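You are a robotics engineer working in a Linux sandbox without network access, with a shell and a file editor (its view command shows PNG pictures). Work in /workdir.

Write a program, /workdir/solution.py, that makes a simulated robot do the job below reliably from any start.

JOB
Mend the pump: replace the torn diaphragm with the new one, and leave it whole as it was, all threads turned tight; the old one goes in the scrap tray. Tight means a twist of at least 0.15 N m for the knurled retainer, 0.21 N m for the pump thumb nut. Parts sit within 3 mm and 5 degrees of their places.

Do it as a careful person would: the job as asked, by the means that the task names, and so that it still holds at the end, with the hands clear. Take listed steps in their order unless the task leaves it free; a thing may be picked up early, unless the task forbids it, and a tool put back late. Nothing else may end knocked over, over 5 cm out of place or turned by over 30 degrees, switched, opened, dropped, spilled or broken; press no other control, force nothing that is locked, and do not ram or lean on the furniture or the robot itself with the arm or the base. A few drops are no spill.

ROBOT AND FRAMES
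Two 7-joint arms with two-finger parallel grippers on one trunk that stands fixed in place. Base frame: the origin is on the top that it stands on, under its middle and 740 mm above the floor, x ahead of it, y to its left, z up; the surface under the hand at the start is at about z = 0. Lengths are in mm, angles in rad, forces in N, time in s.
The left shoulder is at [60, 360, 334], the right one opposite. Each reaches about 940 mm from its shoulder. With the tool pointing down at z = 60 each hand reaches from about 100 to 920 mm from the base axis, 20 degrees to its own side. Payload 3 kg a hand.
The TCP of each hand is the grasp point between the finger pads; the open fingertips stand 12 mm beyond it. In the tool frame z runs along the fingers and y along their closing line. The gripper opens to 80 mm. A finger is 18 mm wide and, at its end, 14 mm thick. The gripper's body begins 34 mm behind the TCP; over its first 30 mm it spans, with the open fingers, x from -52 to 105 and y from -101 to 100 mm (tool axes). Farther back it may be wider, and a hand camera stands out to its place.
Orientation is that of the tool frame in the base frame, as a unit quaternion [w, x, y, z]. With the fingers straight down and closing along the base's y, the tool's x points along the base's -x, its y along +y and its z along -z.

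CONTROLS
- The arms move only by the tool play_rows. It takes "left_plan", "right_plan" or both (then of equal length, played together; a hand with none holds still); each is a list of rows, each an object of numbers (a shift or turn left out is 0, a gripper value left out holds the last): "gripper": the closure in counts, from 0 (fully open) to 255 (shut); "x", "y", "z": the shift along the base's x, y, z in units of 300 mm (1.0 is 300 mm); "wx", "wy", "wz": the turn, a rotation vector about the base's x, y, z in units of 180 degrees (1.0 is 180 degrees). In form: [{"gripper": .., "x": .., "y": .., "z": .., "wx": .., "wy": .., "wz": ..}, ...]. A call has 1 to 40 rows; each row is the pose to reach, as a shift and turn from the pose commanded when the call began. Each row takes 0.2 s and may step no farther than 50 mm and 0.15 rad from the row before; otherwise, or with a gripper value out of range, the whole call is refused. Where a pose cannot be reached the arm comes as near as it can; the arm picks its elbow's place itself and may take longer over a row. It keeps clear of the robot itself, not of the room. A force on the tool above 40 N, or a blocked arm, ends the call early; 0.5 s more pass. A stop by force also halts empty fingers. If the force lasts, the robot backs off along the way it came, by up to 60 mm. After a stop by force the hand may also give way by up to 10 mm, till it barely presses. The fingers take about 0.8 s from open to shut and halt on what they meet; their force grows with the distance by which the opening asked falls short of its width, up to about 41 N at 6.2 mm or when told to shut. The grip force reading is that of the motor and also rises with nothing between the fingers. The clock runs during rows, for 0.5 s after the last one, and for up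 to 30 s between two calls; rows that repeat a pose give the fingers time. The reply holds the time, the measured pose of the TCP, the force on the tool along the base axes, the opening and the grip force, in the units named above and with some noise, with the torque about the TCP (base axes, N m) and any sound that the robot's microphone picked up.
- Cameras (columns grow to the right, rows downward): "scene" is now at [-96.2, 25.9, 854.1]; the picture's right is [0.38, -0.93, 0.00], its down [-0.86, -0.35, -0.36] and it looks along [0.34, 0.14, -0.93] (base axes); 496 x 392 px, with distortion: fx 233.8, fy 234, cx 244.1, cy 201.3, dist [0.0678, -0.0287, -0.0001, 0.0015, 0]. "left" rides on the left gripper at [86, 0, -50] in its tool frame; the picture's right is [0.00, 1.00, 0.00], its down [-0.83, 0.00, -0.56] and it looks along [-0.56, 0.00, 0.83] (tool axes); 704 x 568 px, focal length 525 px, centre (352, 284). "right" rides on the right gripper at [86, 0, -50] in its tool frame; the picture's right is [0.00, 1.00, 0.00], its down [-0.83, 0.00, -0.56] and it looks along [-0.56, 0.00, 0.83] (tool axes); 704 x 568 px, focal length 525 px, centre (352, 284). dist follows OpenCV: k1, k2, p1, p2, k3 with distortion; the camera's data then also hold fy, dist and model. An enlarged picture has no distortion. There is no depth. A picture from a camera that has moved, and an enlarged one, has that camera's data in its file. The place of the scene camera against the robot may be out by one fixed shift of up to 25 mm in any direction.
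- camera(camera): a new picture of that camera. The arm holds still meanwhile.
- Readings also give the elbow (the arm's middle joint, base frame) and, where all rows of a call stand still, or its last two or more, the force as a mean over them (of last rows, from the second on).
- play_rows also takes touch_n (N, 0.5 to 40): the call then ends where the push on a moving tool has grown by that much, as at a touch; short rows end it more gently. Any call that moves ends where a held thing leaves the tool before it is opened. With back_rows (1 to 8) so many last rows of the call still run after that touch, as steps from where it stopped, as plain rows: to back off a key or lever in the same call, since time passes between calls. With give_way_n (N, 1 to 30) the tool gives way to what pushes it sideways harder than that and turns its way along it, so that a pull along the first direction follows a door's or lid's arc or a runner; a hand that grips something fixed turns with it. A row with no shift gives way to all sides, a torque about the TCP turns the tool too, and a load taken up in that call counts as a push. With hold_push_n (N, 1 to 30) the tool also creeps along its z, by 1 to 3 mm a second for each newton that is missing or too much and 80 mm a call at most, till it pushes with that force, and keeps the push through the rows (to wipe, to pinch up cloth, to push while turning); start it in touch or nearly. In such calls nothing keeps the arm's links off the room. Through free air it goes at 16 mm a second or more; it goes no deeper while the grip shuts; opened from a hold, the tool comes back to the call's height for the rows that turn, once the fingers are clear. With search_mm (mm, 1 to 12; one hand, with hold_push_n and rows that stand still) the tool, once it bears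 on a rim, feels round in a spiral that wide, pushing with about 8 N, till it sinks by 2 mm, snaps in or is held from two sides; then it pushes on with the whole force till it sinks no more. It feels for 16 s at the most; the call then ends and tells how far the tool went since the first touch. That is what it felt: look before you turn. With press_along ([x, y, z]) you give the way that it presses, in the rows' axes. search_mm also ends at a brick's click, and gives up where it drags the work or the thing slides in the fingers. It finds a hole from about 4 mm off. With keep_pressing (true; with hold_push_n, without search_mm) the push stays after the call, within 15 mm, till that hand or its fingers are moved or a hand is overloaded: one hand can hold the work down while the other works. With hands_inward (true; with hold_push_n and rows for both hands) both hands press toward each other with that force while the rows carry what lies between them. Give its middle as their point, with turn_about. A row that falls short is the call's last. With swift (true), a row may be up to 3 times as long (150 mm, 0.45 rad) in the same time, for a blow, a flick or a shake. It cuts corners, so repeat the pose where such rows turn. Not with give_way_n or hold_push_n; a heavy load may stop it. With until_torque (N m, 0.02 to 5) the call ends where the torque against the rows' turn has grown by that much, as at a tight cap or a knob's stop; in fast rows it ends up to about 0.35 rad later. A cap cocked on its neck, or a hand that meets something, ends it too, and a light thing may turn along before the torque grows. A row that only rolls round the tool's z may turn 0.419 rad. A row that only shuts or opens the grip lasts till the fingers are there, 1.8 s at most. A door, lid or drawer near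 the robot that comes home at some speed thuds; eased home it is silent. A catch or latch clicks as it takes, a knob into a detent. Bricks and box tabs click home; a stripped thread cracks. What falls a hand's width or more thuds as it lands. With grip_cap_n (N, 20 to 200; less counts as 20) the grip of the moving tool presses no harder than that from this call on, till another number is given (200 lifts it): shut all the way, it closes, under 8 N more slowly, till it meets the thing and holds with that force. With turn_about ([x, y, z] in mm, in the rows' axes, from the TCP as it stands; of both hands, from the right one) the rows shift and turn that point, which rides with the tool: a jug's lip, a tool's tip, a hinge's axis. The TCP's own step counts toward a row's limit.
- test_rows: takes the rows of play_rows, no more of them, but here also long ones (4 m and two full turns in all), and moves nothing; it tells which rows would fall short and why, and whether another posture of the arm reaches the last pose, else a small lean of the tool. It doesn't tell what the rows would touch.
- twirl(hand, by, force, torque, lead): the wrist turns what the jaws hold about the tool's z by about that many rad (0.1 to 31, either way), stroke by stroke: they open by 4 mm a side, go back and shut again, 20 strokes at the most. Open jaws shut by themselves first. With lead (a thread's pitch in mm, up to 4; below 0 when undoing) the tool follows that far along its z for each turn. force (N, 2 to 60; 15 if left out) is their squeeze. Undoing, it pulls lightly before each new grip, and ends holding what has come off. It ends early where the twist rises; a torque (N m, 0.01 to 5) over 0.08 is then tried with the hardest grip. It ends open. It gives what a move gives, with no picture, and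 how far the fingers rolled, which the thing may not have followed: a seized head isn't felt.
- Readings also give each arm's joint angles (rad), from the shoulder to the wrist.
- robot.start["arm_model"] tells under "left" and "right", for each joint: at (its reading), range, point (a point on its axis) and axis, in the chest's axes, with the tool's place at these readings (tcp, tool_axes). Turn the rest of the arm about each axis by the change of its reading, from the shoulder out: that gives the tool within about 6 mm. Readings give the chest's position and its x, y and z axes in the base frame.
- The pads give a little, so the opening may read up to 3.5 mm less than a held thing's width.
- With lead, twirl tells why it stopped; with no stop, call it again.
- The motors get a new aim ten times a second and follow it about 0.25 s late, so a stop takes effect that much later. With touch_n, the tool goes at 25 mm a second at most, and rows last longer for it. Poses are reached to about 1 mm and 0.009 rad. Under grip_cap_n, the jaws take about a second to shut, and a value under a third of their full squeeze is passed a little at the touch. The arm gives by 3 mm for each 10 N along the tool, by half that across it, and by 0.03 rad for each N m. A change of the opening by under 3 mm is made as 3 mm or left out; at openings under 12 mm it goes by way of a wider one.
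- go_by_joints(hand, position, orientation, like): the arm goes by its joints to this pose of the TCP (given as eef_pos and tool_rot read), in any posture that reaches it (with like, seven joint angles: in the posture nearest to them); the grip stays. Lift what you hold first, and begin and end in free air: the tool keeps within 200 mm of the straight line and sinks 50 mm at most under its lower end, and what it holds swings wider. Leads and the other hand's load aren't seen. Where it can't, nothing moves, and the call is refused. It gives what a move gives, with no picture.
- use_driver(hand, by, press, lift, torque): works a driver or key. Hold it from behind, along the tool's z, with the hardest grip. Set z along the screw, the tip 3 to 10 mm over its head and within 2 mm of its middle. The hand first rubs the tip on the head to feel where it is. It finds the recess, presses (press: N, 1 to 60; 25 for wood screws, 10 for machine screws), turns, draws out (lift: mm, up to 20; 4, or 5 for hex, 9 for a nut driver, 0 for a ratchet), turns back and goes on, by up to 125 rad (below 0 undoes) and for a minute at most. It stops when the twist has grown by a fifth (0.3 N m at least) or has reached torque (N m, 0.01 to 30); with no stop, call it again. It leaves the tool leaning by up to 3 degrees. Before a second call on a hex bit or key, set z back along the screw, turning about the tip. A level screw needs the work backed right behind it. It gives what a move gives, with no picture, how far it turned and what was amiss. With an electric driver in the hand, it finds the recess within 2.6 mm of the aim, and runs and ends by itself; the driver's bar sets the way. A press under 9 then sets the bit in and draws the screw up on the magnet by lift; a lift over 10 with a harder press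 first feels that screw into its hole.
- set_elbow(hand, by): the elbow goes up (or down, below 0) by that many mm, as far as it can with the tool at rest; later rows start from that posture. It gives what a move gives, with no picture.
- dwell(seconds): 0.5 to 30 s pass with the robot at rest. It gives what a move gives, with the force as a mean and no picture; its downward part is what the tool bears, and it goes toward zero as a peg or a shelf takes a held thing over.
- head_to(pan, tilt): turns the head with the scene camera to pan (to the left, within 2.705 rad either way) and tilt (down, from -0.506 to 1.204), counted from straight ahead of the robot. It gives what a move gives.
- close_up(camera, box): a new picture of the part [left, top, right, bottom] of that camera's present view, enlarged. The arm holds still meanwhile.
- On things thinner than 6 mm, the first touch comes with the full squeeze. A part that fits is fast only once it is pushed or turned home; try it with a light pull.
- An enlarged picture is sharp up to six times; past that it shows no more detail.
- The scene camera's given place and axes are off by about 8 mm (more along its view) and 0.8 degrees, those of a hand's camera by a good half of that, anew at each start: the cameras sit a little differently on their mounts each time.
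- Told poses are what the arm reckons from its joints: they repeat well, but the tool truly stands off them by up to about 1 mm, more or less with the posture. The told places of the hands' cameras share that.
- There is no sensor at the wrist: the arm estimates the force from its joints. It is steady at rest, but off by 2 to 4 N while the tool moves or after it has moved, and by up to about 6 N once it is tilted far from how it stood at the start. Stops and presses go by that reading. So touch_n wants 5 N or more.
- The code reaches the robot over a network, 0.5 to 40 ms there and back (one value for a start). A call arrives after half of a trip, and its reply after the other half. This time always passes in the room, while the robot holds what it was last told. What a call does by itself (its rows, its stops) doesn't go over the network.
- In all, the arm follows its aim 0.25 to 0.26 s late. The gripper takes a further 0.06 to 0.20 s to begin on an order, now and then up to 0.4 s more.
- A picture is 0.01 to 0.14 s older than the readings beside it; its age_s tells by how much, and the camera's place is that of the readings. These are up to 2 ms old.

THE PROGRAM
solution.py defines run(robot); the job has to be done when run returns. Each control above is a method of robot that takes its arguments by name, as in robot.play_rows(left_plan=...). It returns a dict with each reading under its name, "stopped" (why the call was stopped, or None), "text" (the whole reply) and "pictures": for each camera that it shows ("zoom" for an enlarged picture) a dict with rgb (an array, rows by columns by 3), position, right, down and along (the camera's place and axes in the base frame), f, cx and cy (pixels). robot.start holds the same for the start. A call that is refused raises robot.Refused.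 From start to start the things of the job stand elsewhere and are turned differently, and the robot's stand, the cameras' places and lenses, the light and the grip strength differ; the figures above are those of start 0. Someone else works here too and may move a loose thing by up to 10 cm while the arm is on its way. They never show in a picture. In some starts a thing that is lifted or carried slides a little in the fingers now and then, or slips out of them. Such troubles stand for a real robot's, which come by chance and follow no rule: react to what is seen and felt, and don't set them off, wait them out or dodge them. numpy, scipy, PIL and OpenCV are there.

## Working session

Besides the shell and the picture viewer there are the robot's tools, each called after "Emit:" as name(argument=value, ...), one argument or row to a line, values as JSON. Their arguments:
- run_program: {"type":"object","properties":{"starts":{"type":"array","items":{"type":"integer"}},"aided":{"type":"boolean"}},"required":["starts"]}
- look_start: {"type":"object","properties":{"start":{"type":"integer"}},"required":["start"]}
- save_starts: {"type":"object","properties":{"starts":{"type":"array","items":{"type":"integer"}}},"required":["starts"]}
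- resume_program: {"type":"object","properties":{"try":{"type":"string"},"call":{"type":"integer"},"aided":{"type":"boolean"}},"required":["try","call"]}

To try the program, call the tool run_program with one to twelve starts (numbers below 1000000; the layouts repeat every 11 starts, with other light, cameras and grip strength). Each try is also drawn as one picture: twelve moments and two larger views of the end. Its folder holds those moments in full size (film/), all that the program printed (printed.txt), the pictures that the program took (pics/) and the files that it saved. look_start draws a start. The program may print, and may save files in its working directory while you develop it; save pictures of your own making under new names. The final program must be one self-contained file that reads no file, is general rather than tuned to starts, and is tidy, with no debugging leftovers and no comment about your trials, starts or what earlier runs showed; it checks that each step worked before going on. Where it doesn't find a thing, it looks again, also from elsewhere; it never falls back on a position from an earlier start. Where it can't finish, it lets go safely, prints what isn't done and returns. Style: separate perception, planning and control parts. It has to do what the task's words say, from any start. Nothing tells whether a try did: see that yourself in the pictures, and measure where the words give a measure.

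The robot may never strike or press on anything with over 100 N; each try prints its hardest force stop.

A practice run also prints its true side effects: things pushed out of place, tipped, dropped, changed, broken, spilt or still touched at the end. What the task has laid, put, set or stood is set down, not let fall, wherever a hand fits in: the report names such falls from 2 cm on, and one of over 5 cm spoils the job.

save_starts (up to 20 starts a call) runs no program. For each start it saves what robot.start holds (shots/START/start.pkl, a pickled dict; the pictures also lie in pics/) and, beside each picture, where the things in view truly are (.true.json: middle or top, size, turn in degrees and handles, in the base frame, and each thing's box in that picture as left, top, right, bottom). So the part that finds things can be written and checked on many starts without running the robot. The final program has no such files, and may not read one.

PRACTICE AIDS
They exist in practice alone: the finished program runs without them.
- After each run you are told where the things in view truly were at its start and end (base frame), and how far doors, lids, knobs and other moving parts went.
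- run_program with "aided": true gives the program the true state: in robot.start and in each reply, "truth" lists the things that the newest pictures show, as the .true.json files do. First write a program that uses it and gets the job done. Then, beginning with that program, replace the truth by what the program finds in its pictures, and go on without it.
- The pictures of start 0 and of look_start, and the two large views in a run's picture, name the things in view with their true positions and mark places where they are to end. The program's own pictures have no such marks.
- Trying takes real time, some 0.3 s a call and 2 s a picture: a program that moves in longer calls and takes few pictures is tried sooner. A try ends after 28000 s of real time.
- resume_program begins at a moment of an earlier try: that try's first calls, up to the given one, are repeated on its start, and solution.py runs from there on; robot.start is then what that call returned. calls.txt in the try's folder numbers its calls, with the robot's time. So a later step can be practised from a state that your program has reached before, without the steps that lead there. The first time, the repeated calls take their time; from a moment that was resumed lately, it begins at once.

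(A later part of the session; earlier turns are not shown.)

```bash
cd /workdir && cat src/d_plan.py && cat dev/off.py && cat /tmp/t15.py
```

```text
# --------------------------------------------------------------------------------------------
# Planning
# --------------------------------------------------------------------------------------------

BASES = {"left": np.array([60.0, 360.0]), "right": np.array([60.0, -360.0])}
TRAVEL = 185.0      # a hand at this height, and what it holds, passes over the pump
OVERHEAD = 335.0    # and at this one over everything
PLAY = 14.0         # how much wider than a part the fingers open
ROBOT_ZONE = 170.0  # behind this x stand only the arms and the mast, which the robot itself avoids


def hand_points(opening):
    """Points on the underside of a hand: fingers, body, box and camera."""
    fingers = [(x, side * (opening / 2 + y), z) for x in (-9, 9) for side in (1, -1)
               for y, z in ((0, -FINGERTIP), (14, -FINGERTIP), (20, 10))]
    body = [(x, y, 34) for x in (-22, 22) for y in np.linspace(-101, 101, 9)]
    return np.array(fingers + body + [(x, y, 45) for x in (-52, 70, 105) for y in (-25, 25)], float)


def carry_all(poses, points):
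    poses = np.asarray(poses)
    return np.einsum("nij,mj->nmi", poses[:, :3, :3], points) + poses[:, None, :3, 3]


def shortfall(have, want):
    return np.maximum(0.0, np.subtract(want, have)) ** 2


def crowding(floor, things, points):
    """For each set of points, a cost for coming near unknown ground or the things."""
    cost = shortfall(np.where(points[..., 0] > ROBOT_ZONE, floor.gaps(points), np.inf).min(-1), 20)
    for thing in things:
        gap = thing.shape.gaps(carry(inverse(thing.pose), points)).min(-1)
        cost = cost + 4 * shortfall(gap, 10) + 200 * shortfall(gap, 4)
    return cost


def hovering(grip):
    """The pose from which the camera looks straight at what is then gripped."""
    return grip @ frame((0, 0, 80))


def looking_down(place, height=490.0, yaw=np.pi):
    """The hand's pose that has its camera look straight down on a place."""
    return level(place, height, yaw) @ frame(rotation=(0, -0.595, 0)) @ frame((-86, 0, -50))


def wheeled(pose, turn, run):
    """Where the pump stands after a turn about its tail and a run along its length."""
    return turned(pose @ frame(Pump.TAIL), turn) @ frame((run, 0, 0) - Pump.TAIL)


def wheeling_path(pose, moves, turn_step=0.05, run_step=10.0):
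    """The pump's poses along some moves, each of them a turn or a run."""
    path = [pose]
    for turn, run in moves:
        count = int(np.ceil(max(abs(turn) / turn_step, abs(run) / run_step)))
        path += [wheeled(path[-1], turn * k / count, run * k / count) for k in range(1, count + 1)]
    return path


def plan_way_out(floor, tray, home):
    """Moves that bring the pump to where the right hand has room to turn on its nuts."""
    outline = Shape([Solid(Pump.BASE, 0, 6)]).points[::8]
    swing = lifted(circle(108, corners=24), TRAVEL)

    def cost_of_place(turn, run):
        pose = wheeled(home, turn, run)
        nuts = carry(pose, [(STUD_X, 0, 0), (-STUD_X, 0, 0)])
        return (shortfall(np.linalg.norm(nuts[:, :2] - BASES["left"], axis=1).min(), 252)
                + shortfall(np.linalg.norm(nuts, axis=1).min(), 238)
                + 1e4 * shortfall(-abs(wrapped(yaw_of(pose) + 1.35)), -0.5)
                + 0.1 * crowding(floor, [], (nuts[:, None] + swing).reshape(-1, 3))
                + 10 * abs(turn) + 0.1 * run + 30 * bool(turn or run))

    def cost_of_way(turn, run):
        path = wheeling_path(home, [(turn, 0), (0, run)], 0.15, 25.0)
        hands = carry_all(path, carry(Pump.MOTOR_GRIP, hand_points(80)))
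        return np.max(crowding(floor, [tray], carry_all(path, outline)) + crowding(floor, [tray], hands))

    places = sorted((cost_of_place(turn, run), turn, run)
                    for turn in 0.05 * np.arange(-30, 31) for run in range(0, 300, 6))
    least, moves = np.inf, []
    for cost, turn, run in places:
        if cost >= least:
            break
        cost += cost_of_way(turn, run)
        if cost < least:
            least, moves = cost, [move for move in ((turn, 0), (0, run)) if any(move)]
    return moves


def plan_way_back(pose, home):
    """Moves that bring the pump to its home: aim it, run it, turn it straight."""
    way = carry(inverse(pose), carry(home, Pump.TAIL))[:2] - Pump.TAIL[:2]
    aim = wrapped(bearing(way), period=np.pi) if np.linalg.norm(way) > 1.5 else 0.0
    if abs(aim) > 0.3 and np.linalg.norm(way) < 30:
        return [(0, 35.0)] + plan_way_back(wheeled(pose, 0, 35.0), home)
    return [(aim, 0), (0, way @ heading(aim)), (wrapped(yaw_of(home) - yaw_of(pose) - aim), 0)]


def plan_spots(floor, things, parts):
    """Give each part, in the order in which they are laid down, a spot on the table."""
    spots = np.array([level((x, y), 0, yaw) for x in range(280, 700, 8) for y in range(-230, 0, 10)
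                      for yaw in (-1.57, -1.87, -1.27)
                      if 345 < distance((x, y), BASES["right"]) < 700])
    liking = 0.5 * spots[:, 0, 3] + 20 * np.abs(spots[:, 0, 0])
    things = list(things)
    for part in parts:
        hand = hand_points(part.width + PLAY) + (0, 0, max(part.grip, FINGERTIP))
        body = np.vstack([part.shape.points[::10], part.shape.face[::2] * (0.7, 0.3, 0)])
        cost = liking + crowding(floor, things, carry_all(spots, np.vstack([hand, body * (1, 1, 0)])))
        part.spot = spots[cost.argmin()]
        things.append(Thing(part.name, part.shape, part.colour, part.period, part.spot))


def rank_poses(floor, things, base, poses, opening, liking):
    """The order in which to try a hand's poses: those with room first, none too near its base."""
    poses = np.array(poses)
    wrists = carry_all(poses, np.array([(0.0, 0.0, 210.0)]))[:, 0, :2]
    cramped = shortfall(np.linalg.norm(wrists - base, axis=1), 310)
    return np.argsort(liking + cramped + crowding(floor, things, carry_all(poses, hand_points(opening))))


def plan_grips(floor, things, base, part):
    """The hand's poses, in the frame of a part that lies about, in which to grip it."""
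    turns = (np.arange(0, 2 * np.pi, part.period) if part.period
             else wrapped(np.arange(0, 2 * np.pi, np.pi / 8)))
    choices = [(turn, lean) for turn in turns for lean in (0, -0.15, 0.15, -0.3, 0.3, -0.45)]
    lowest = FINGERTIP + 0.6 - part.pose[2, 3]
    grips = [level((0, 0), max(part.grip, lowest + 5 * abs(lean)), turn) @ frame(rotation=(0, lean, 0))
             for turn, lean in choices]
    liking = [(200 if part.period else 20) * abs(turn) + 500 * abs(lean) + 100 * bool(lean)
              for turn, lean in choices]
    order = rank_poses(floor, things, base, [part.pose @ grip for grip in grips],
                       part.width + PLAY, liking)
    return [grips[index] for index in order]


def plan_layings(floor, things, base, part, pose, hold):
    """The hand's poses that lay a held part at a pose; a round one may be turned."""
    turns = np.zeros(1) if part.period else wrapped(np.arange(0, 2 * np.pi, np.pi / 8))
    poses = [turned(pose, turn) @ inverse(hold) for turn in turns]
    order = rank_poses(floor, things, base, poses, part.width + PLAY, 20 * np.abs(turns))
    return [poses[index] for index in order]


def plan_scrapping(floor, things, base, tray, hold):
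    """The hand's poses that lay a held diaphragm in the tray, leaning where the arm needs it."""
    outward = bearing(place_of(tray.pose) - base)
    place = place_of(tray.pose) + 12 * heading(outward)
    choices = [(turn, lean) for turn in np.linspace(-1.6, 1.6, 9) for lean in (0, 0.12, 0.24, 0.36)]
    poses = []
    for turn, lean in choices:
        pose = level(place, 0, outward + np.pi + turn) @ frame(rotation=(0, -lean, 0))
        fingers, body = np.split(carry(pose, hand_points(60))[:, 2], [12])
        rim = carry(pose @ hold, lifted(circle(26), 0))[:, 2]
        poses.append(raised(pose, max(TRAY_FLOOR - min(fingers.min(), rim.min()),
                                      tray.shape.top + 3 - body.min())))
    liking = [20 * abs(turn) + 300 * lean for turn, lean in choices]
    return [poses[index] for index in rank_poses(floor, things, base, poses, 60, liking)]


def plan_routes(floor, path_through, start, goal):
    """Ways for a hand from one pose to another, as lists of poses, the best first."""
    if distance(place_of(start), place_of(goal)) < 15 and start[2, 3] > goal[2, 3] - 15 \
            and np.linalg.norm(turn_between(start, goal)) < 0.2:
        return [[goal]]
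    up, over = (at_height(pose, max(pose[2, 3], TRAVEL)) for pose in (start, goal))
    high_up, high_over = (at_height(pose, max(pose[2, 3], OVERHEAD)) for pose in (start, goal))
    corners = [level((x, y), TRAVEL, yaw) for x in (240, 290) for y in (-140, -90, -40, 40)
               for yaw in (yaw_of(start), yaw_of(goal))]
    ways = [[], [high_up], [high_over], [high_up, high_over]]
    ways += [[corner] for corner in corners]
    ways += [[corner, at_height(corner, OVERHEAD)] for corner in corners if goal[2, 3] > 300]
    ways += [[at_height(corner, OVERHEAD), corner] for corner in corners if start[2, 3] > 300]
    hand = hand_points(80)

    def cost(way):
        path = np.array(path_through([up] + way + [over], 30.0, 0.3))
        path = path[path[:, 2, 3] > TRAVEL - 1]
        length = np.linalg.norm(np.diff(path[:, :3, 3], axis=0), axis=1).sum()
        return length + 2 * crowding(floor, [], carry_all(path, hand)).max()

    return [[up] + way + [over, goal] for way in sorted(ways, key=cost)]


import pickle, glob, sys, json, time, os
for f in ('a_geom','b_parts','c_percept','d_plan'):
    if os.path.exists('/workdir/src/%s.py'%f): exec(open('/workdir/src/%s.py'%f).read())
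np.set_printoptions(suppress=True,precision=2,linewidth=200)
CAM=np.eye(4); CAM[:3,:3]=np.c_[[0,-1,0],[-0.8277,0,0.5611],[-0.5611,0,-0.8277]]; CAM[:3,3]=[86,0,50]
def load(f,eye,opening=80):
    p,r=pickle.load(open(f,'rb')) if f.endswith('.pkl') else (dict(json.load(open(f[:-4]+'.json')),rgb=cv2.imread(f)[:,:,::-1]),{})
    told=np.eye(4); told[:3,:3]=np.c_[p['right'],p['down'],p['along']]; told[:3,3]=p['position']
    h=told@inverse(CAM); h=frame(h[:3,3],turn_between(np.eye(4),h))
    v=View(p,eye,h,opening); v.truth={t['name']:t for t in r.get('truth',[])}; return v
def tp(t): return level(t['centre'],t['foot_top_z'][0],np.radians(t['yaw']))
def draw(v,shape,pose,m=None,scale=1,crop=None):
    im=np.ascontiguousarray(v.rgb[:,:,::-1]).astype(np.uint8); im[v.open==0]//=2
    im=cv2.resize(im,None,fx=scale,fy=scale,interpolation=cv2.INTER_CUBIC)
    px=v.project(carry(pose,shape.points[v.visible(shape,pose,shape.points)]))
    for p in px: cv2.circle(im,tuple(((p+.5)*scale*16-8).astype(int).tolist()),18,(0,0,255),-1,cv2.LINE_AA,4)
    if m is not None and len(m.points):
        ok=np.abs(m.errors(pose,v.eye.mount))<max(1,.25*v.pixels_per_mm(carry(pose,(0,0,shape.top))))
        for p in v.project(carry(pose,m.points[ok])): cv2.circle(im,tuple(((p+.5)*scale*16-8).astype(int).tolist()),20,(0,255,0),-1,cv2.LINE_AA,4)
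    return np.ascontiguousarray(im[::-1,::-1])
def sheet(ims,cols,out='/tmp/a.png',sc=1):
    ims=[cv2.resize(i,None,fx=sc,fy=sc,interpolation=cv2.INTER_AREA) for i in ims]
    h=max(i.shape[0] for i in ims); w=max(i.shape[1] for i in ims); W=np.zeros((h*((len(ims)+cols-1)//cols),w*cols,3),np.uint8)
    for k,i in enumerate(ims): W[k//cols*h:k//cols*h+i.shape[0],k%cols*w:k%cols*w+i.shape[1]]=i
    cv2.imwrite(out,W)
def ps(p): return 'None' if p is None else '%s yaw %.2f rp %s'%(p[:3,3],np.degrees(yaw_of(p)),np.degrees(p[2,:2]))
def ss(s): return 'None' if s is None else ps(s.pose)+' sup %.2f n %d'%(s.support,s.match.expected)
def kit():
    nuts=[make_nut(44),make_nut(-44)]; plates=make_plates(); ret=make_retainer(); torn=make_diaphragm('torn',BROWN); new=make_diaphragm('new',GREY)
    return nuts,plates,ret,torn,new,Pump(nuts+plates+[ret,torn]),make_tray()
exec(open('/workdir/dev/off.py').read())
W=pickle.load(open('dev/worlds.pkl','rb')); ims=[]
def px(p): return np.c_[(500-p[:,1])/2,(750-p[:,0])/2].astype(np.int32)
for k in range(11):
    nuts,plates,ret,torn,new,pump,tray=kit(); eye=Eye(); eye.mount,eye.table,pump.pose,tray.pose,d,T=W[k]; eye.error=3
    A,B=(load(d+'/%s.pkl'%n,eye) for n in('surveyA','surveyB')); fl=Floor([A,B],[(t.shape,t.pose) for t in(pump,tray)])
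    X,Y=np.meshgrid(np.arange(750,-50,-2.),np.arange(500,-400,-2.),indexing='ij')
    g=fl.gaps(np.dstack([X,Y,X*0])); im=np.dstack([np.clip(g+60,0,120)*(g>0)]*3).astype(np.uint8); im[g<=0]=(0,0,120)
    def show(shape,pose,c):
        for s in shape.solids: cv2.polylines(im,[px(carry(pose,lifted(s.outline,0)))],True,c)
    t=time.time(); mv=plan_way_out(fl,tray,pump.pose); t1=time.time()-t; show(Shape([Solid(Pump.BASE,0,6)]),pump.pose,(255,100,0)); home=pump.pose
    pump.pose=wheeling_path(pump.pose,mv)[-1]; show(pump.shape,pump.pose,(255,255,0)); show(tray.shape,tray.pose,(0,0,255))
    stand=Part('s',ring(48,4,0,25),GREY,0,width=28,grip=15)
    order=[stand,nuts[1],plates[0],plates[2],plates[3],ret]
    t=time.time(); plan_spots(fl,[pump,tray],order); t2=time.time()-t
    n=carry(pump.pose,[(44,0,0),(-44,0,0)])[:,:2]
    print(k,np.round(mv,2).tolist(),ps(pump.pose)[:40],'left %.0f mast %.0f'%(np.linalg.norm(n-BASES['left'],axis=1).min(),np.linalg.norm(n,axis=1).min()),'%.1f %.1f s'%(t1,t2),np.round(plan_way_back(pump.pose,home),2).tolist())
    out=[]
    for p in order:
        show(p.shape,p.spot,(0,255,0)); h=carry(p.spot,hand_points(p.width+PLAY)+(0,0,p.grip)); out.append('(%d,%d,%d) %.0f'%(*place_of(p.spot),np.degrees(yaw_of(p.spot)),fl.gaps(h).min()))
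        for q in px(h[:12]): cv2.circle(im,tuple(q.tolist()),1,(0,255,255),-1)
    print('    ',out); ims.append(im)
sheet(ims,4)
```

```bash
cd /workdir && cat dev/base.py && cat dev/kin.py && cat dev/e22.py && ls dev runs && nproc
```

```text
import numpy as np, cv2, pickle
from scipy.spatial.transform import Rotation as Rot

def quat_R(q): return Rot.from_quat([q[1],q[2],q[3],q[0]]).as_matrix()
def R_quat(R):
    x,y,z,w=Rot.from_matrix(R).as_quat(); return [float(w),float(x),float(y),float(z)]
DOWN=np.diag([-1.,1,-1])
def down(yaw,pitch=0.0):
    return Rot.from_euler('z',yaw).as_matrix()@Rot.from_euler('y',pitch).as_matrix()@DOWN
class Arm:
    def __init__(s,robot,hand):
        s.robot=robot; s.hand=hand; s.r=robot.start
        s.p=np.array(s.r[hand+'_eef_pos']); s.R=quat_R(s.r[hand+'_tool_rot'])
    def rows(s,p,R,step=45,astep=0.14):
        d=np.array(p,float)-s.p; w=Rot.from_matrix(R@s.R.T).as_rotvec()
        n=max(1,int(np.ceil(max(np.linalg.norm(d)/step,np.linalg.norm(w)/astep))))
        return [dict(zip(['x','y','z','wx','wy','wz'],map(float,[*(d*k/n/300),*(w*k/n/np.pi)]))) for k in range(1,n+1)]
    def move(s,p,R=None,step=45,**kw):
        R=s.R if R is None else R
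        rows=s.rows(p,R,step)
        s.r=s.robot.play_rows(**{s.hand+'_plan':rows},**kw)
        s.p=np.array(p,float); s.R=R
        m=np.array(s.r[s.hand+'_eef_pos'])
        print('move',s.hand,np.round(p,1),'->',m,s.r['stopped'],s.r[s.hand+'_joint angles'])
        if 'commanded pose is now' in s.r['text'] or 'out of reach' in s.r['text']:
            brief(s.r,s.hand)
            s.p=m; s.R=quat_R(s.r[s.hand+'_tool_rot'])
        return s.r
CAMP=np.array([86.,0,-50]); CAMA=np.array([-0.5611,0,0.8277])
def look_pose(target,dist,yaw,pitch=0.0):
    R=down(yaw,pitch)
    return np.array(target,float)-R@(CAMP+CAMA*dist),R
def snap(robot,cam,name,box=None):
    r=robot.camera(camera=cam) if box is None else robot.close_up(camera=cam,box=box)
    p=r['pictures'][cam if box is None else 'zoom']
    pickle.dump((p,{k:v for k,v in r.items() if k!='pictures'}),open(name+'.pkl','wb'))
    cv2.imwrite(name+'.png',p['rgb'][::-1,::-1,::-1])
    return r
def brief(r,hand='right'):
    extra=[l for l in r['text'].split('\n') if not l.startswith(('left_','right_','chest','t:','head pan')) and 'joints allow' not in l and 'so far' not in l and not l.startswith('stopped')]
    R=quat_R(r[hand+'_tool_rot'])
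    print('  t',r['t'],r[hand+'_eef_pos'],'yaw %.1f'%np.degrees(np.arctan2(-R[1,0],-R[0,0])),'F',r[hand+'_ft_force'],'T',r[hand+'_torque'],'open',r[hand+'_opening'],r[hand+'_gripper_force'],r['stopped'],extra)
def truth(r,*names):
    for t in r.get('truth',[]):
        if any(n in t['name'] for n in names): print('   TRUTH',t['name'],t.get('centre'),t.get('size'),t.get('yaw'),t.get('tilt'),t.get('foot_top_z'))
def sync(a,r):
    a.r=r; a.p=np.array(r[a.hand+'_eef_pos']); a.R=quat_R(r[a.hand+'_tool_rot'])
def counts(w): return float(np.clip(255*(1-w/80),0,255))
def grip(a,w,**kw):
    a.r=a.robot.play_rows(**{a.hand+'_plan':[{'gripper':counts(w)}]},**kw); brief(a.r,a.hand); return a.r
def find(r,name): return [t for t in r.get('truth',[]) if t['name']==name]
class Kin:
    def __init__(s,start,hand):
        m=start['arm_model'][hand]; o=np.array(start['chest position'])
        s.at=np.array(m['at']); s.range=np.array(m['range']); s.pt=np.array(m['point'])+o
        s.ax=np.array(m['axis']); s.ax/=np.linalg.norm(s.ax,axis=1)[:,None]
        s.tcp=np.array(m['tcp'])+o; s.R=Rot.from_matrix(np.array(m['tool_axes']).T).as_matrix()
    def chain(s,q):
        R=np.eye(3); t=np.zeros(3); P=[];A=[]
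        for p,a,d in zip(s.pt,s.ax,np.array(q)-s.at):
            P.append(R@p+t); A.append(R@a)
            Q=cv2.Rodrigues(a*d)[0]; t=t+R@(p-Q@p); R=R@Q
        return np.array(P),np.array(A),R@s.tcp+t,R@s.R
    def fk(s,q): return s.chain(q)[2:]
    def ik(s,p,R,q0,it=60):
        q=np.array(q0,float)
        for k in range(it):
            P,A,t,Rt=s.chain(q)
            e=np.r_[(p-t)/300,cv2.Rodrigues(R@Rt.T)[0].ravel()]
            if np.linalg.norm(e)<2e-4: return q
            J=np.vstack([np.cross(A,t-P).T/300,A.T])
            dq=J.T@np.linalg.solve(J@J.T+1e-3*np.eye(6),e)
            q=np.clip(q+dq*min(1,0.4/np.abs(dq).max()),s.range[:,0]+.03,s.range[:,1]-.03)
        return None
def goj(a,q):
    p,R=a.kin.fk(q)
    r=a.robot.go_by_joints(hand=a.hand,position=p.tolist(),orientation=R_quat(R),like=list(map(float,q))); sync(a,r); return r
LOG=open('log.txt','w')
def print(*a): LOG.write(' '.join(map(str,a))+'\n'); LOG.flush()
KNOWN={}
class Abort(Exception): pass
def see(robot,cam,name):
    r=snap(robot,cam,name)
    for t in r.get('truth',[]): KNOWN[t['name']]=t
    return r
def mv(a,p,R=None,ok=False,**kw):
    r=a.move(p,R,**kw)
    if r['stopped'] or 'heard' in r['text'] or 'sound' in r['text']: brief(r,a.hand)
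    if not ok and (r['stopped'] or 'out of reach' in r['text']): raise Abort()
    return r
def gj(a,q):
    r=goj(a,q); print('goj',np.round(q,2),r['t'],r[a.hand+'_joint angles'],r[a.hand+'_eef_pos'],r['stopped'])
    if r['stopped']: raise Abort()
def disc(): return np.array(KNOWN['new diaphragm']['centre'][:2])
def run(robot):
    try: run2(robot)
    except Abort: print('ABORT')
def run2(robot):
    for t in robot.start.get('truth',[]): KNOWN[t['name']]=t
    L=Arm(robot,'left'); L.kin=Kin(robot.start,'left'); a=Arm(robot,'right'); B=np.array([60,360.])
    mv(L,[330,610,380],down(0.6))
    for n,c in (('A',(250,170)),('B',(400,-130))):
        p,R=look_pose([*c,0],490,0,0.595); mv(a,p,R); see(robot,'right','survey'+n)
    t=KNOWN['chamber plate']; c=np.array(t['centre'][:2]); th=np.radians(t['yaw']); u=np.array([np.cos(th),np.sin(th)])
    g=c+125*u
    if g[0]<100:
        mv(a,[200,60,260],down(th+np.pi)); mv(a,[160,80,175])
        for k in range(3):
            r=robot.set_elbow(hand='right',by=-60); print('elbow',r['t'],r['right_elbow'],r['right_joint angles'],r['text'][-200:])
            txt=robot.test_rows(right_plan=a.rows([*g,175],a.R,step=30))['text']; print('TEST',txt[:300])
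            if 'every row' in txt: break
    mv(a,[200,60,260] if g[0]>100 else a.p,down(th+np.pi)); mv(a,[*g,175],ok=True); see(robot,'right','motor')
    print('TEST motor',robot.test_rows(right_plan=a.rows([*g,38],a.R,step=30))['text'][:600])
    mv(a,[200,60,230]); mv(a,[350,-100,330],down(1.0))
    if g[0]<100: r=robot.set_elbow(hand='right',by=200); print('elbow',r['t'],r['right_elbow'],r['right_joint angles'],r['text'][-200:])
    mv(a,[400,-430,330],down(0))
    mv(L,[330,610,330],down(-0.9)); mv(L,[330,610,330],down(-2.35)); see(robot,'left','board')
    d=disc(); az=np.arctan2(*(d-B)[::-1]); rd=np.hypot(*(d-B)); tilt=np.clip((230-rd)/400,0,0.2)
    def pose(az,r,z,yaw,tilt=0):
        e=np.array([np.cos(az),np.sin(az)])
        return np.r_[B+r*e,z],Rot.from_rotvec(tilt*np.array([-e[1],e[0],0])).as_matrix()@down(az+yaw)
    mv(L,[330,610,330],down(-0.9)); mv(L,*pose(0.9,380,330,0)); mv(L,*pose(0.9,380,190,0))
    N=np.array([-0.9,-0.25,0,2.77,0,0.62,0]); F=np.array([-1.45,0.2,0.7,2.63,2.72,-0.38,0.5])
    [gj(L,N+(F-N)*t) for t in (0.5,1)]; see(robot,'left','l0')
    for k,dy in enumerate((0.4,-0.4)):
        mv(L,*pose(az,rd+55,75,np.pi+dy,tilt/2)); see(robot,'left','l%d'%(k+1))
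    mv(L,*pose(az,rd+15,52,np.pi,tilt)); see(robot,'left','l3')
    mv(L,*pose(az,rd,30,np.pi,tilt),step=10); grip(L,40); see(robot,'left','lgrip'); mv(L,*pose(az,rd,43,np.pi,tilt),step=5); brief(L.r,'left')
    mv(L,*pose(0.9,260,85,np.pi)); see(robot,'left','lup')
    [gj(L,N+(F-N)*t) for t in (0.8,0.6,0.4,0.2,0)]; mv(L,*pose(0.9,380,330,0)); mv(L,[400,250,340],down(0)); mv(L,[340,-120,330],down(-1.57)); mv(L,[340,-120,30],down(-1.57,-tilt)); see(robot,'left','ldown'); mv(L,[340,-120,15],step=5); brief(L.r,'left')
    grip(L,70); mv(L,[340,-120,100]); see(robot,'left','lput'); mv(L,[340,-120,340],down(-1.57)); mv(L,[400,250,340],down(0)); mv(L,[330,610,380],down(0.6))
    mv(a,[340,-130,330],down(1.6)); zt=12.1
    for k,spot in enumerate([(470,-135),(360,-130),(480,-135),(360,-130),(470,-135)]):
        d=disc()
        if d[1]>-40 or d[1]<-170 or d[0]<300: raise Abort()
        mv(a,[*d,100]); see(robot,'right','h%d'%k)
        if np.hypot(*(disc()-d))>2: print('MOVED before look',d,disc())
        d=disc()
        mv(a,[*d,25]); mv(a,[*d,zt+0.5],step=5)
        r=grip(a,40); see(robot,'right','g%d'%k)
        if np.hypot(*(disc()-d))>2 or r['right_opening']<45:
            print('MOVED in descent',d,disc()); grip(a,80); mv(a,[*d,100]); see(robot,'right','m%d'%k); continue
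        for p,st in (([*d,40],10),([*d,170],20),([*spot,170],30)):
            r=mv(a,p,step=st,ok=True); print('   open',r['right_opening'],r['right_gripper_force'])
            if r['stopped']: break
        see(robot,'right','up%d'%k)
        if not r['stopped']: mv(a,[*spot,25],ok=True); mv(a,[*spot,zt+1.5],step=5,ok=True); print('   open',a.r['right_opening'])
        grip(a,80); mv(a,[*a.p[:2],120]); see(robot,'right','put%d'%k); print('disc',spot,KNOWN['new diaphragm'])
dev:
base.py
dims.py
e19.py
e22.py
exp.py
kin.py
model21.py
mount8.pkl
off.py
tile.py
worlds.pkl

runs:
002_start0
003_start3
005_start3
006_start8
007_start8
008_start1
008_start10
008_start4
008_start9
009_start8
010_start8
011_start8
012_start8
013_start8
014_start8
015_start8
016_start1
017_start1
018_start0
018_start10
018_start4
019_start15
019_start21
020_start21
021_start11
021_start12
021_start15
022_start13
022_start14
022_start16
022_start17
022_start18
022_start19
022_start20
022_start21
2
```

```bash
cd /workdir && ls runs/015_start8 runs/014_start8 runs/012_start8 | head -80; cat dev/exp.py; tail -c 5000 runs/015_start8/printed.txt
```

```text
runs/012_start8:
cal0.pkl
cal0.png
cal1.pkl
cal1.png
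calls.txt
film
film.png
full_h.pkl
full_h.png
full_t.pkl
full_t.png
gasket_h.pkl
gasket_h.png
gasket_t.pkl
gasket_t.png
head_grip.pkl
head_grip.png
head_h.pkl
head_h.png
head_t.pkl
head_t.png
head_up.pkl
head_up.png
log.txt
nut0_up.pkl
nut0_up.png
nut1_up.pkl
nut1_up.png
park330_-190.pkl
park330_-190.png
park390_-190.pkl
park390_-190.png
park450_-130.pkl
park450_-130.png
pics
printed.txt
solution.py

runs/014_start8:
calls.txt
film
film.png
log.txt
park300_-20.pkl
park300_-20.png
pics
printed.txt
ret_grip.pkl
ret_grip.png
ret_off.pkl
ret_off.png
ret_up.pkl
ret_up.png
seat.pkl
seat.png
side0.pkl
side0.png
solution.py
torn_grip.pkl
torn_grip.png
torn_h.pkl
torn_h.png
torn_t.pkl
torn_t.png
torn_up.pkl
torn_up.png

runs/015_start8:
calls.txt
film
film.png
log.txt
on0.pkl
on0.png
on1.pkl
on1.png
on2.pkl
on2.png
on3.pkl
Z=np.array([0,0,1.])
def still(a):
    r=a.robot.dwell(seconds=0.5); brief(r,a.hand); print('   mean',r.get(a.hand+'_mean force')); return r
def RZ(t): return Rot.from_euler('z',t).as_matrix()
def play(a,way,**kw):
    rows=[]
    for dz,dyaw,w in way:
        row={'z':dz/300,'wz':dyaw/np.pi}
        if w is not None: row['gripper']=counts(w)
        rows.append(row)
    a.r=a.robot.play_rows(right_plan=rows,**kw)
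    if 'commanded pose is now' in a.r['text'] or 'out of reach' in a.r['text']: sync(a,a.r)
    else: a.p=a.p+Z*way[-1][0]; a.R=RZ(way[-1][1])@a.R
    brief(a.r); return a.r
def undo(a,stroke,pitch,wopen,wshut,pull_from):
    n=int(np.ceil(stroke/0.41)); rise=pitch*stroke/2/np.pi; total=0; pulled=0
    for k in range(40):
        way=[]; z=0;y=0
        if k:
            z=-pulled
            if pulled: way.append((z,0,None))
            way.append((z,0,wopen))
            way+=[(z,-stroke*i/n,None) for i in range(1,n+1)]; y=-stroke
            way.append((z,y,None))
        way.append((z,y,wshut))
        way+=[(z+rise*i/n,y+stroke*i/n,None) for i in range(1,n+1)]
        total+=stroke; pulled=3.0 if total>pull_from else 0
        if pulled: way.append((z+rise+pulled,y+stroke,None))
        r=play(a,way)
        lag=a.p[2]-r['right_eef_pos'][2]
        print('turns %.2f lag %.2f'%(total/2/np.pi,lag))
        if r['stopped']: return False
        if pulled and lag<1.5: return True
def views(a,c,yaw,name,z):
    a.move(c+Z*(z+85),down(yaw)); truth(snap(a.robot,'right',name+'_h'),'nut','plate','gask','head','diaph','retain')
    p,R=look_pose(c+Z*z,190,yaw,0.595); a.move(p,R); snap(a.robot,'right',name+'_t',[146,118,558,450])
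    a.move(c+Z*(z+85),down(yaw))
def park(a,spot,z,yaw,w):
    a.move([*a.p[:2],200],step=15); brief(a.r)
    a.move([*spot,200],down(yaw)); a.move([*spot,z+15]); a.move([*spot,z],step=4); brief(a.r); grip(a,w); a.move([*spot,z+80])
    snap(a.robot,'right','park%d_%d'%tuple(spot)); a.move([*spot,230])
```

```bash
cd /workdir && python3 /tmp/t15.py
```

```text
0 [[0.85, 0.0], [0.0, 48.0]] [248.79 146.3    0.  ] yaw -82.30 rp [0. left 250 mast 275 0.5 6.9 s [[0.0, 0.0], [0.0, -48.0], [-0.85, 0.0]]
     ['(288,-100,-89) 38', '(392,-110,-89) 25', '(456,-80,-89) 20', '(544,-110,-89) 20', '(368,-30,-89) -5', '(544,-190,-72) 1']
1 [[0.35, 0.0], [0.0, 108.0]] [213.79 106.76   0.  ] yaw -56.05 rp [0. left 252 mast 237 0.2 7.0 s [[0.0, 0.0], [0.0, -108.0], [-0.35, 0.0]]
     ['(312,-120,-89) 68', '(384,-60,-89) 17', '(416,-160,-89) 28', '(480,-80,-89) 33', '(536,-170,-107) 21', '(544,-60,-89) 15']
2 [[0.15, 0.0], [0.0, 138.0]] [254.32  36.92   0.  ] yaw -51.94 rp [0. left 333 mast 238 0.2 6.4 s [[0.0, 0.0], [0.0, -138.0], [-0.15, 0.0]]
     ['(352,-160,-89) 28', '(432,-100,-72) 45', '(472,-170,-89) 20', '(528,-60,-89) 21', '(552,-180,-89) 12', '(456,-60,-89) 11']
3 [[-0.25, 0.0], [0.0, 72.0]] [212.16 107.73   0.  ] yaw -61.58 rp [0. left 251 mast 241 0.3 7.1 s [[0.0, 0.0], [0.0, -72.0], [0.25, 0.0]]
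     ['(288,-100,-89) 61', '(344,-160,-72) 22', '(400,-120,-89) 63', '(488,-160,-89) 25', '(552,-90,-89) 12', '(472,-80,-89) 16']
4 [[1.35, 0.0], [0.0, 54.0]] [240.38 136.03   0.  ] yaw -73.13 rp [0. left 247 mast 270 0.5 6.9 s [[0.0, 0.0], [0.0, -54.0], [-1.35, 0.0]]
     ['(312,-90,-89) 33', '(344,-160,-89) 25', '(416,-130,-89) 40', '(504,-160,-89) 28', '(576,-90,-89) -7', '(344,-160,-89) 25']
5 [[0.55, 0.0], [0.0, 84.0]] [233.82 136.98   0.  ] yaw -74.31 rp [0. left 243 mast 263 0.4 6.9 s [[0.0, 0.0], [0.0, -84.0], [-0.55, 0.0]]
     ['(280,-90,-89) 48', '(352,-20,-72) 23', '(392,-110,-89) 28', '(440,-20,-72) 21', '(512,-110,-89) 27', '(520,-30,-89) 25']
6 [[-0.15, 0.0], [0.0, 90.0]] [218.47 107.29   0.  ] yaw -60.28 rp [0. left 254 mast 245 0.3 6.8 s [[0.0, 0.0], [0.0, -90.0], [0.15, 0.0]]
     ['(288,-100,-89) 57', '(344,-160,-72) 25', '(400,-120,-89) 43', '(488,-160,-89) 29', '(552,-90,-89) 12', '(552,-170,-89) 12']
7 [[0.5, 0.0], [0.0, 96.0]] [219.09 110.69   0.  ] yaw -69.63 rp [0. left 253 mast 244 0.3 7.6 s [[0.0, 0.0], [0.0, -96.0], [-0.5, 0.0]]
     ['(296,-100,-89) 42', '(344,-160,-72) 23', '(408,-130,-89) 23', '(496,-160,-89) 28', '(568,-100,-107) -6', '(560,-180,-89) 4']
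8 [] [227.3 123.1   0. ] yaw -82.81 rp [0. 0. left 252 mast 246 0.3 6.9 s [[0.0, 0.0], [0.0, 0.0], [0.0, 0.0]]
     ['(280,-90,-89) 63', '(344,-160,-89) 28', '(384,-50,-89) 22', '(424,-170,-89) 19', '(488,-90,-89) 33', '(496,-170,-89) 20']
9 [[0.3, 0.0], [0.0, 12.0]] [227.67 138.11   0.  ] yaw -102.32 rp [0 left 252 mast 238 0.3 7.1 s [[-0.0, 0.0], [0.0, -12.0], [-0.3, 0.0]]
     ['(288,-100,-89) 64', '(296,-20,-72) 19', '(368,-170,-89) 20', '(448,-100,-89) 28', '(528,-170,-89) 22', '(352,-50,-107) 25']
10 [[0.1, 0.0], [0.0, 204.0]] [220.79 123.41   0.  ] yaw -88.85 rp [0. left 250 mast 235 0.3 7.1 s [[0.0, 0.0], [0.0, -204.0], [-0.1, 0.0]]
     ['(288,-100,-89) 59', '(352,-170,-89) 20', '(392,-60,-89) 23', '(448,-160,-89) 28', '(512,-80,-89) 38', '(376,-140,-107) 47']
```

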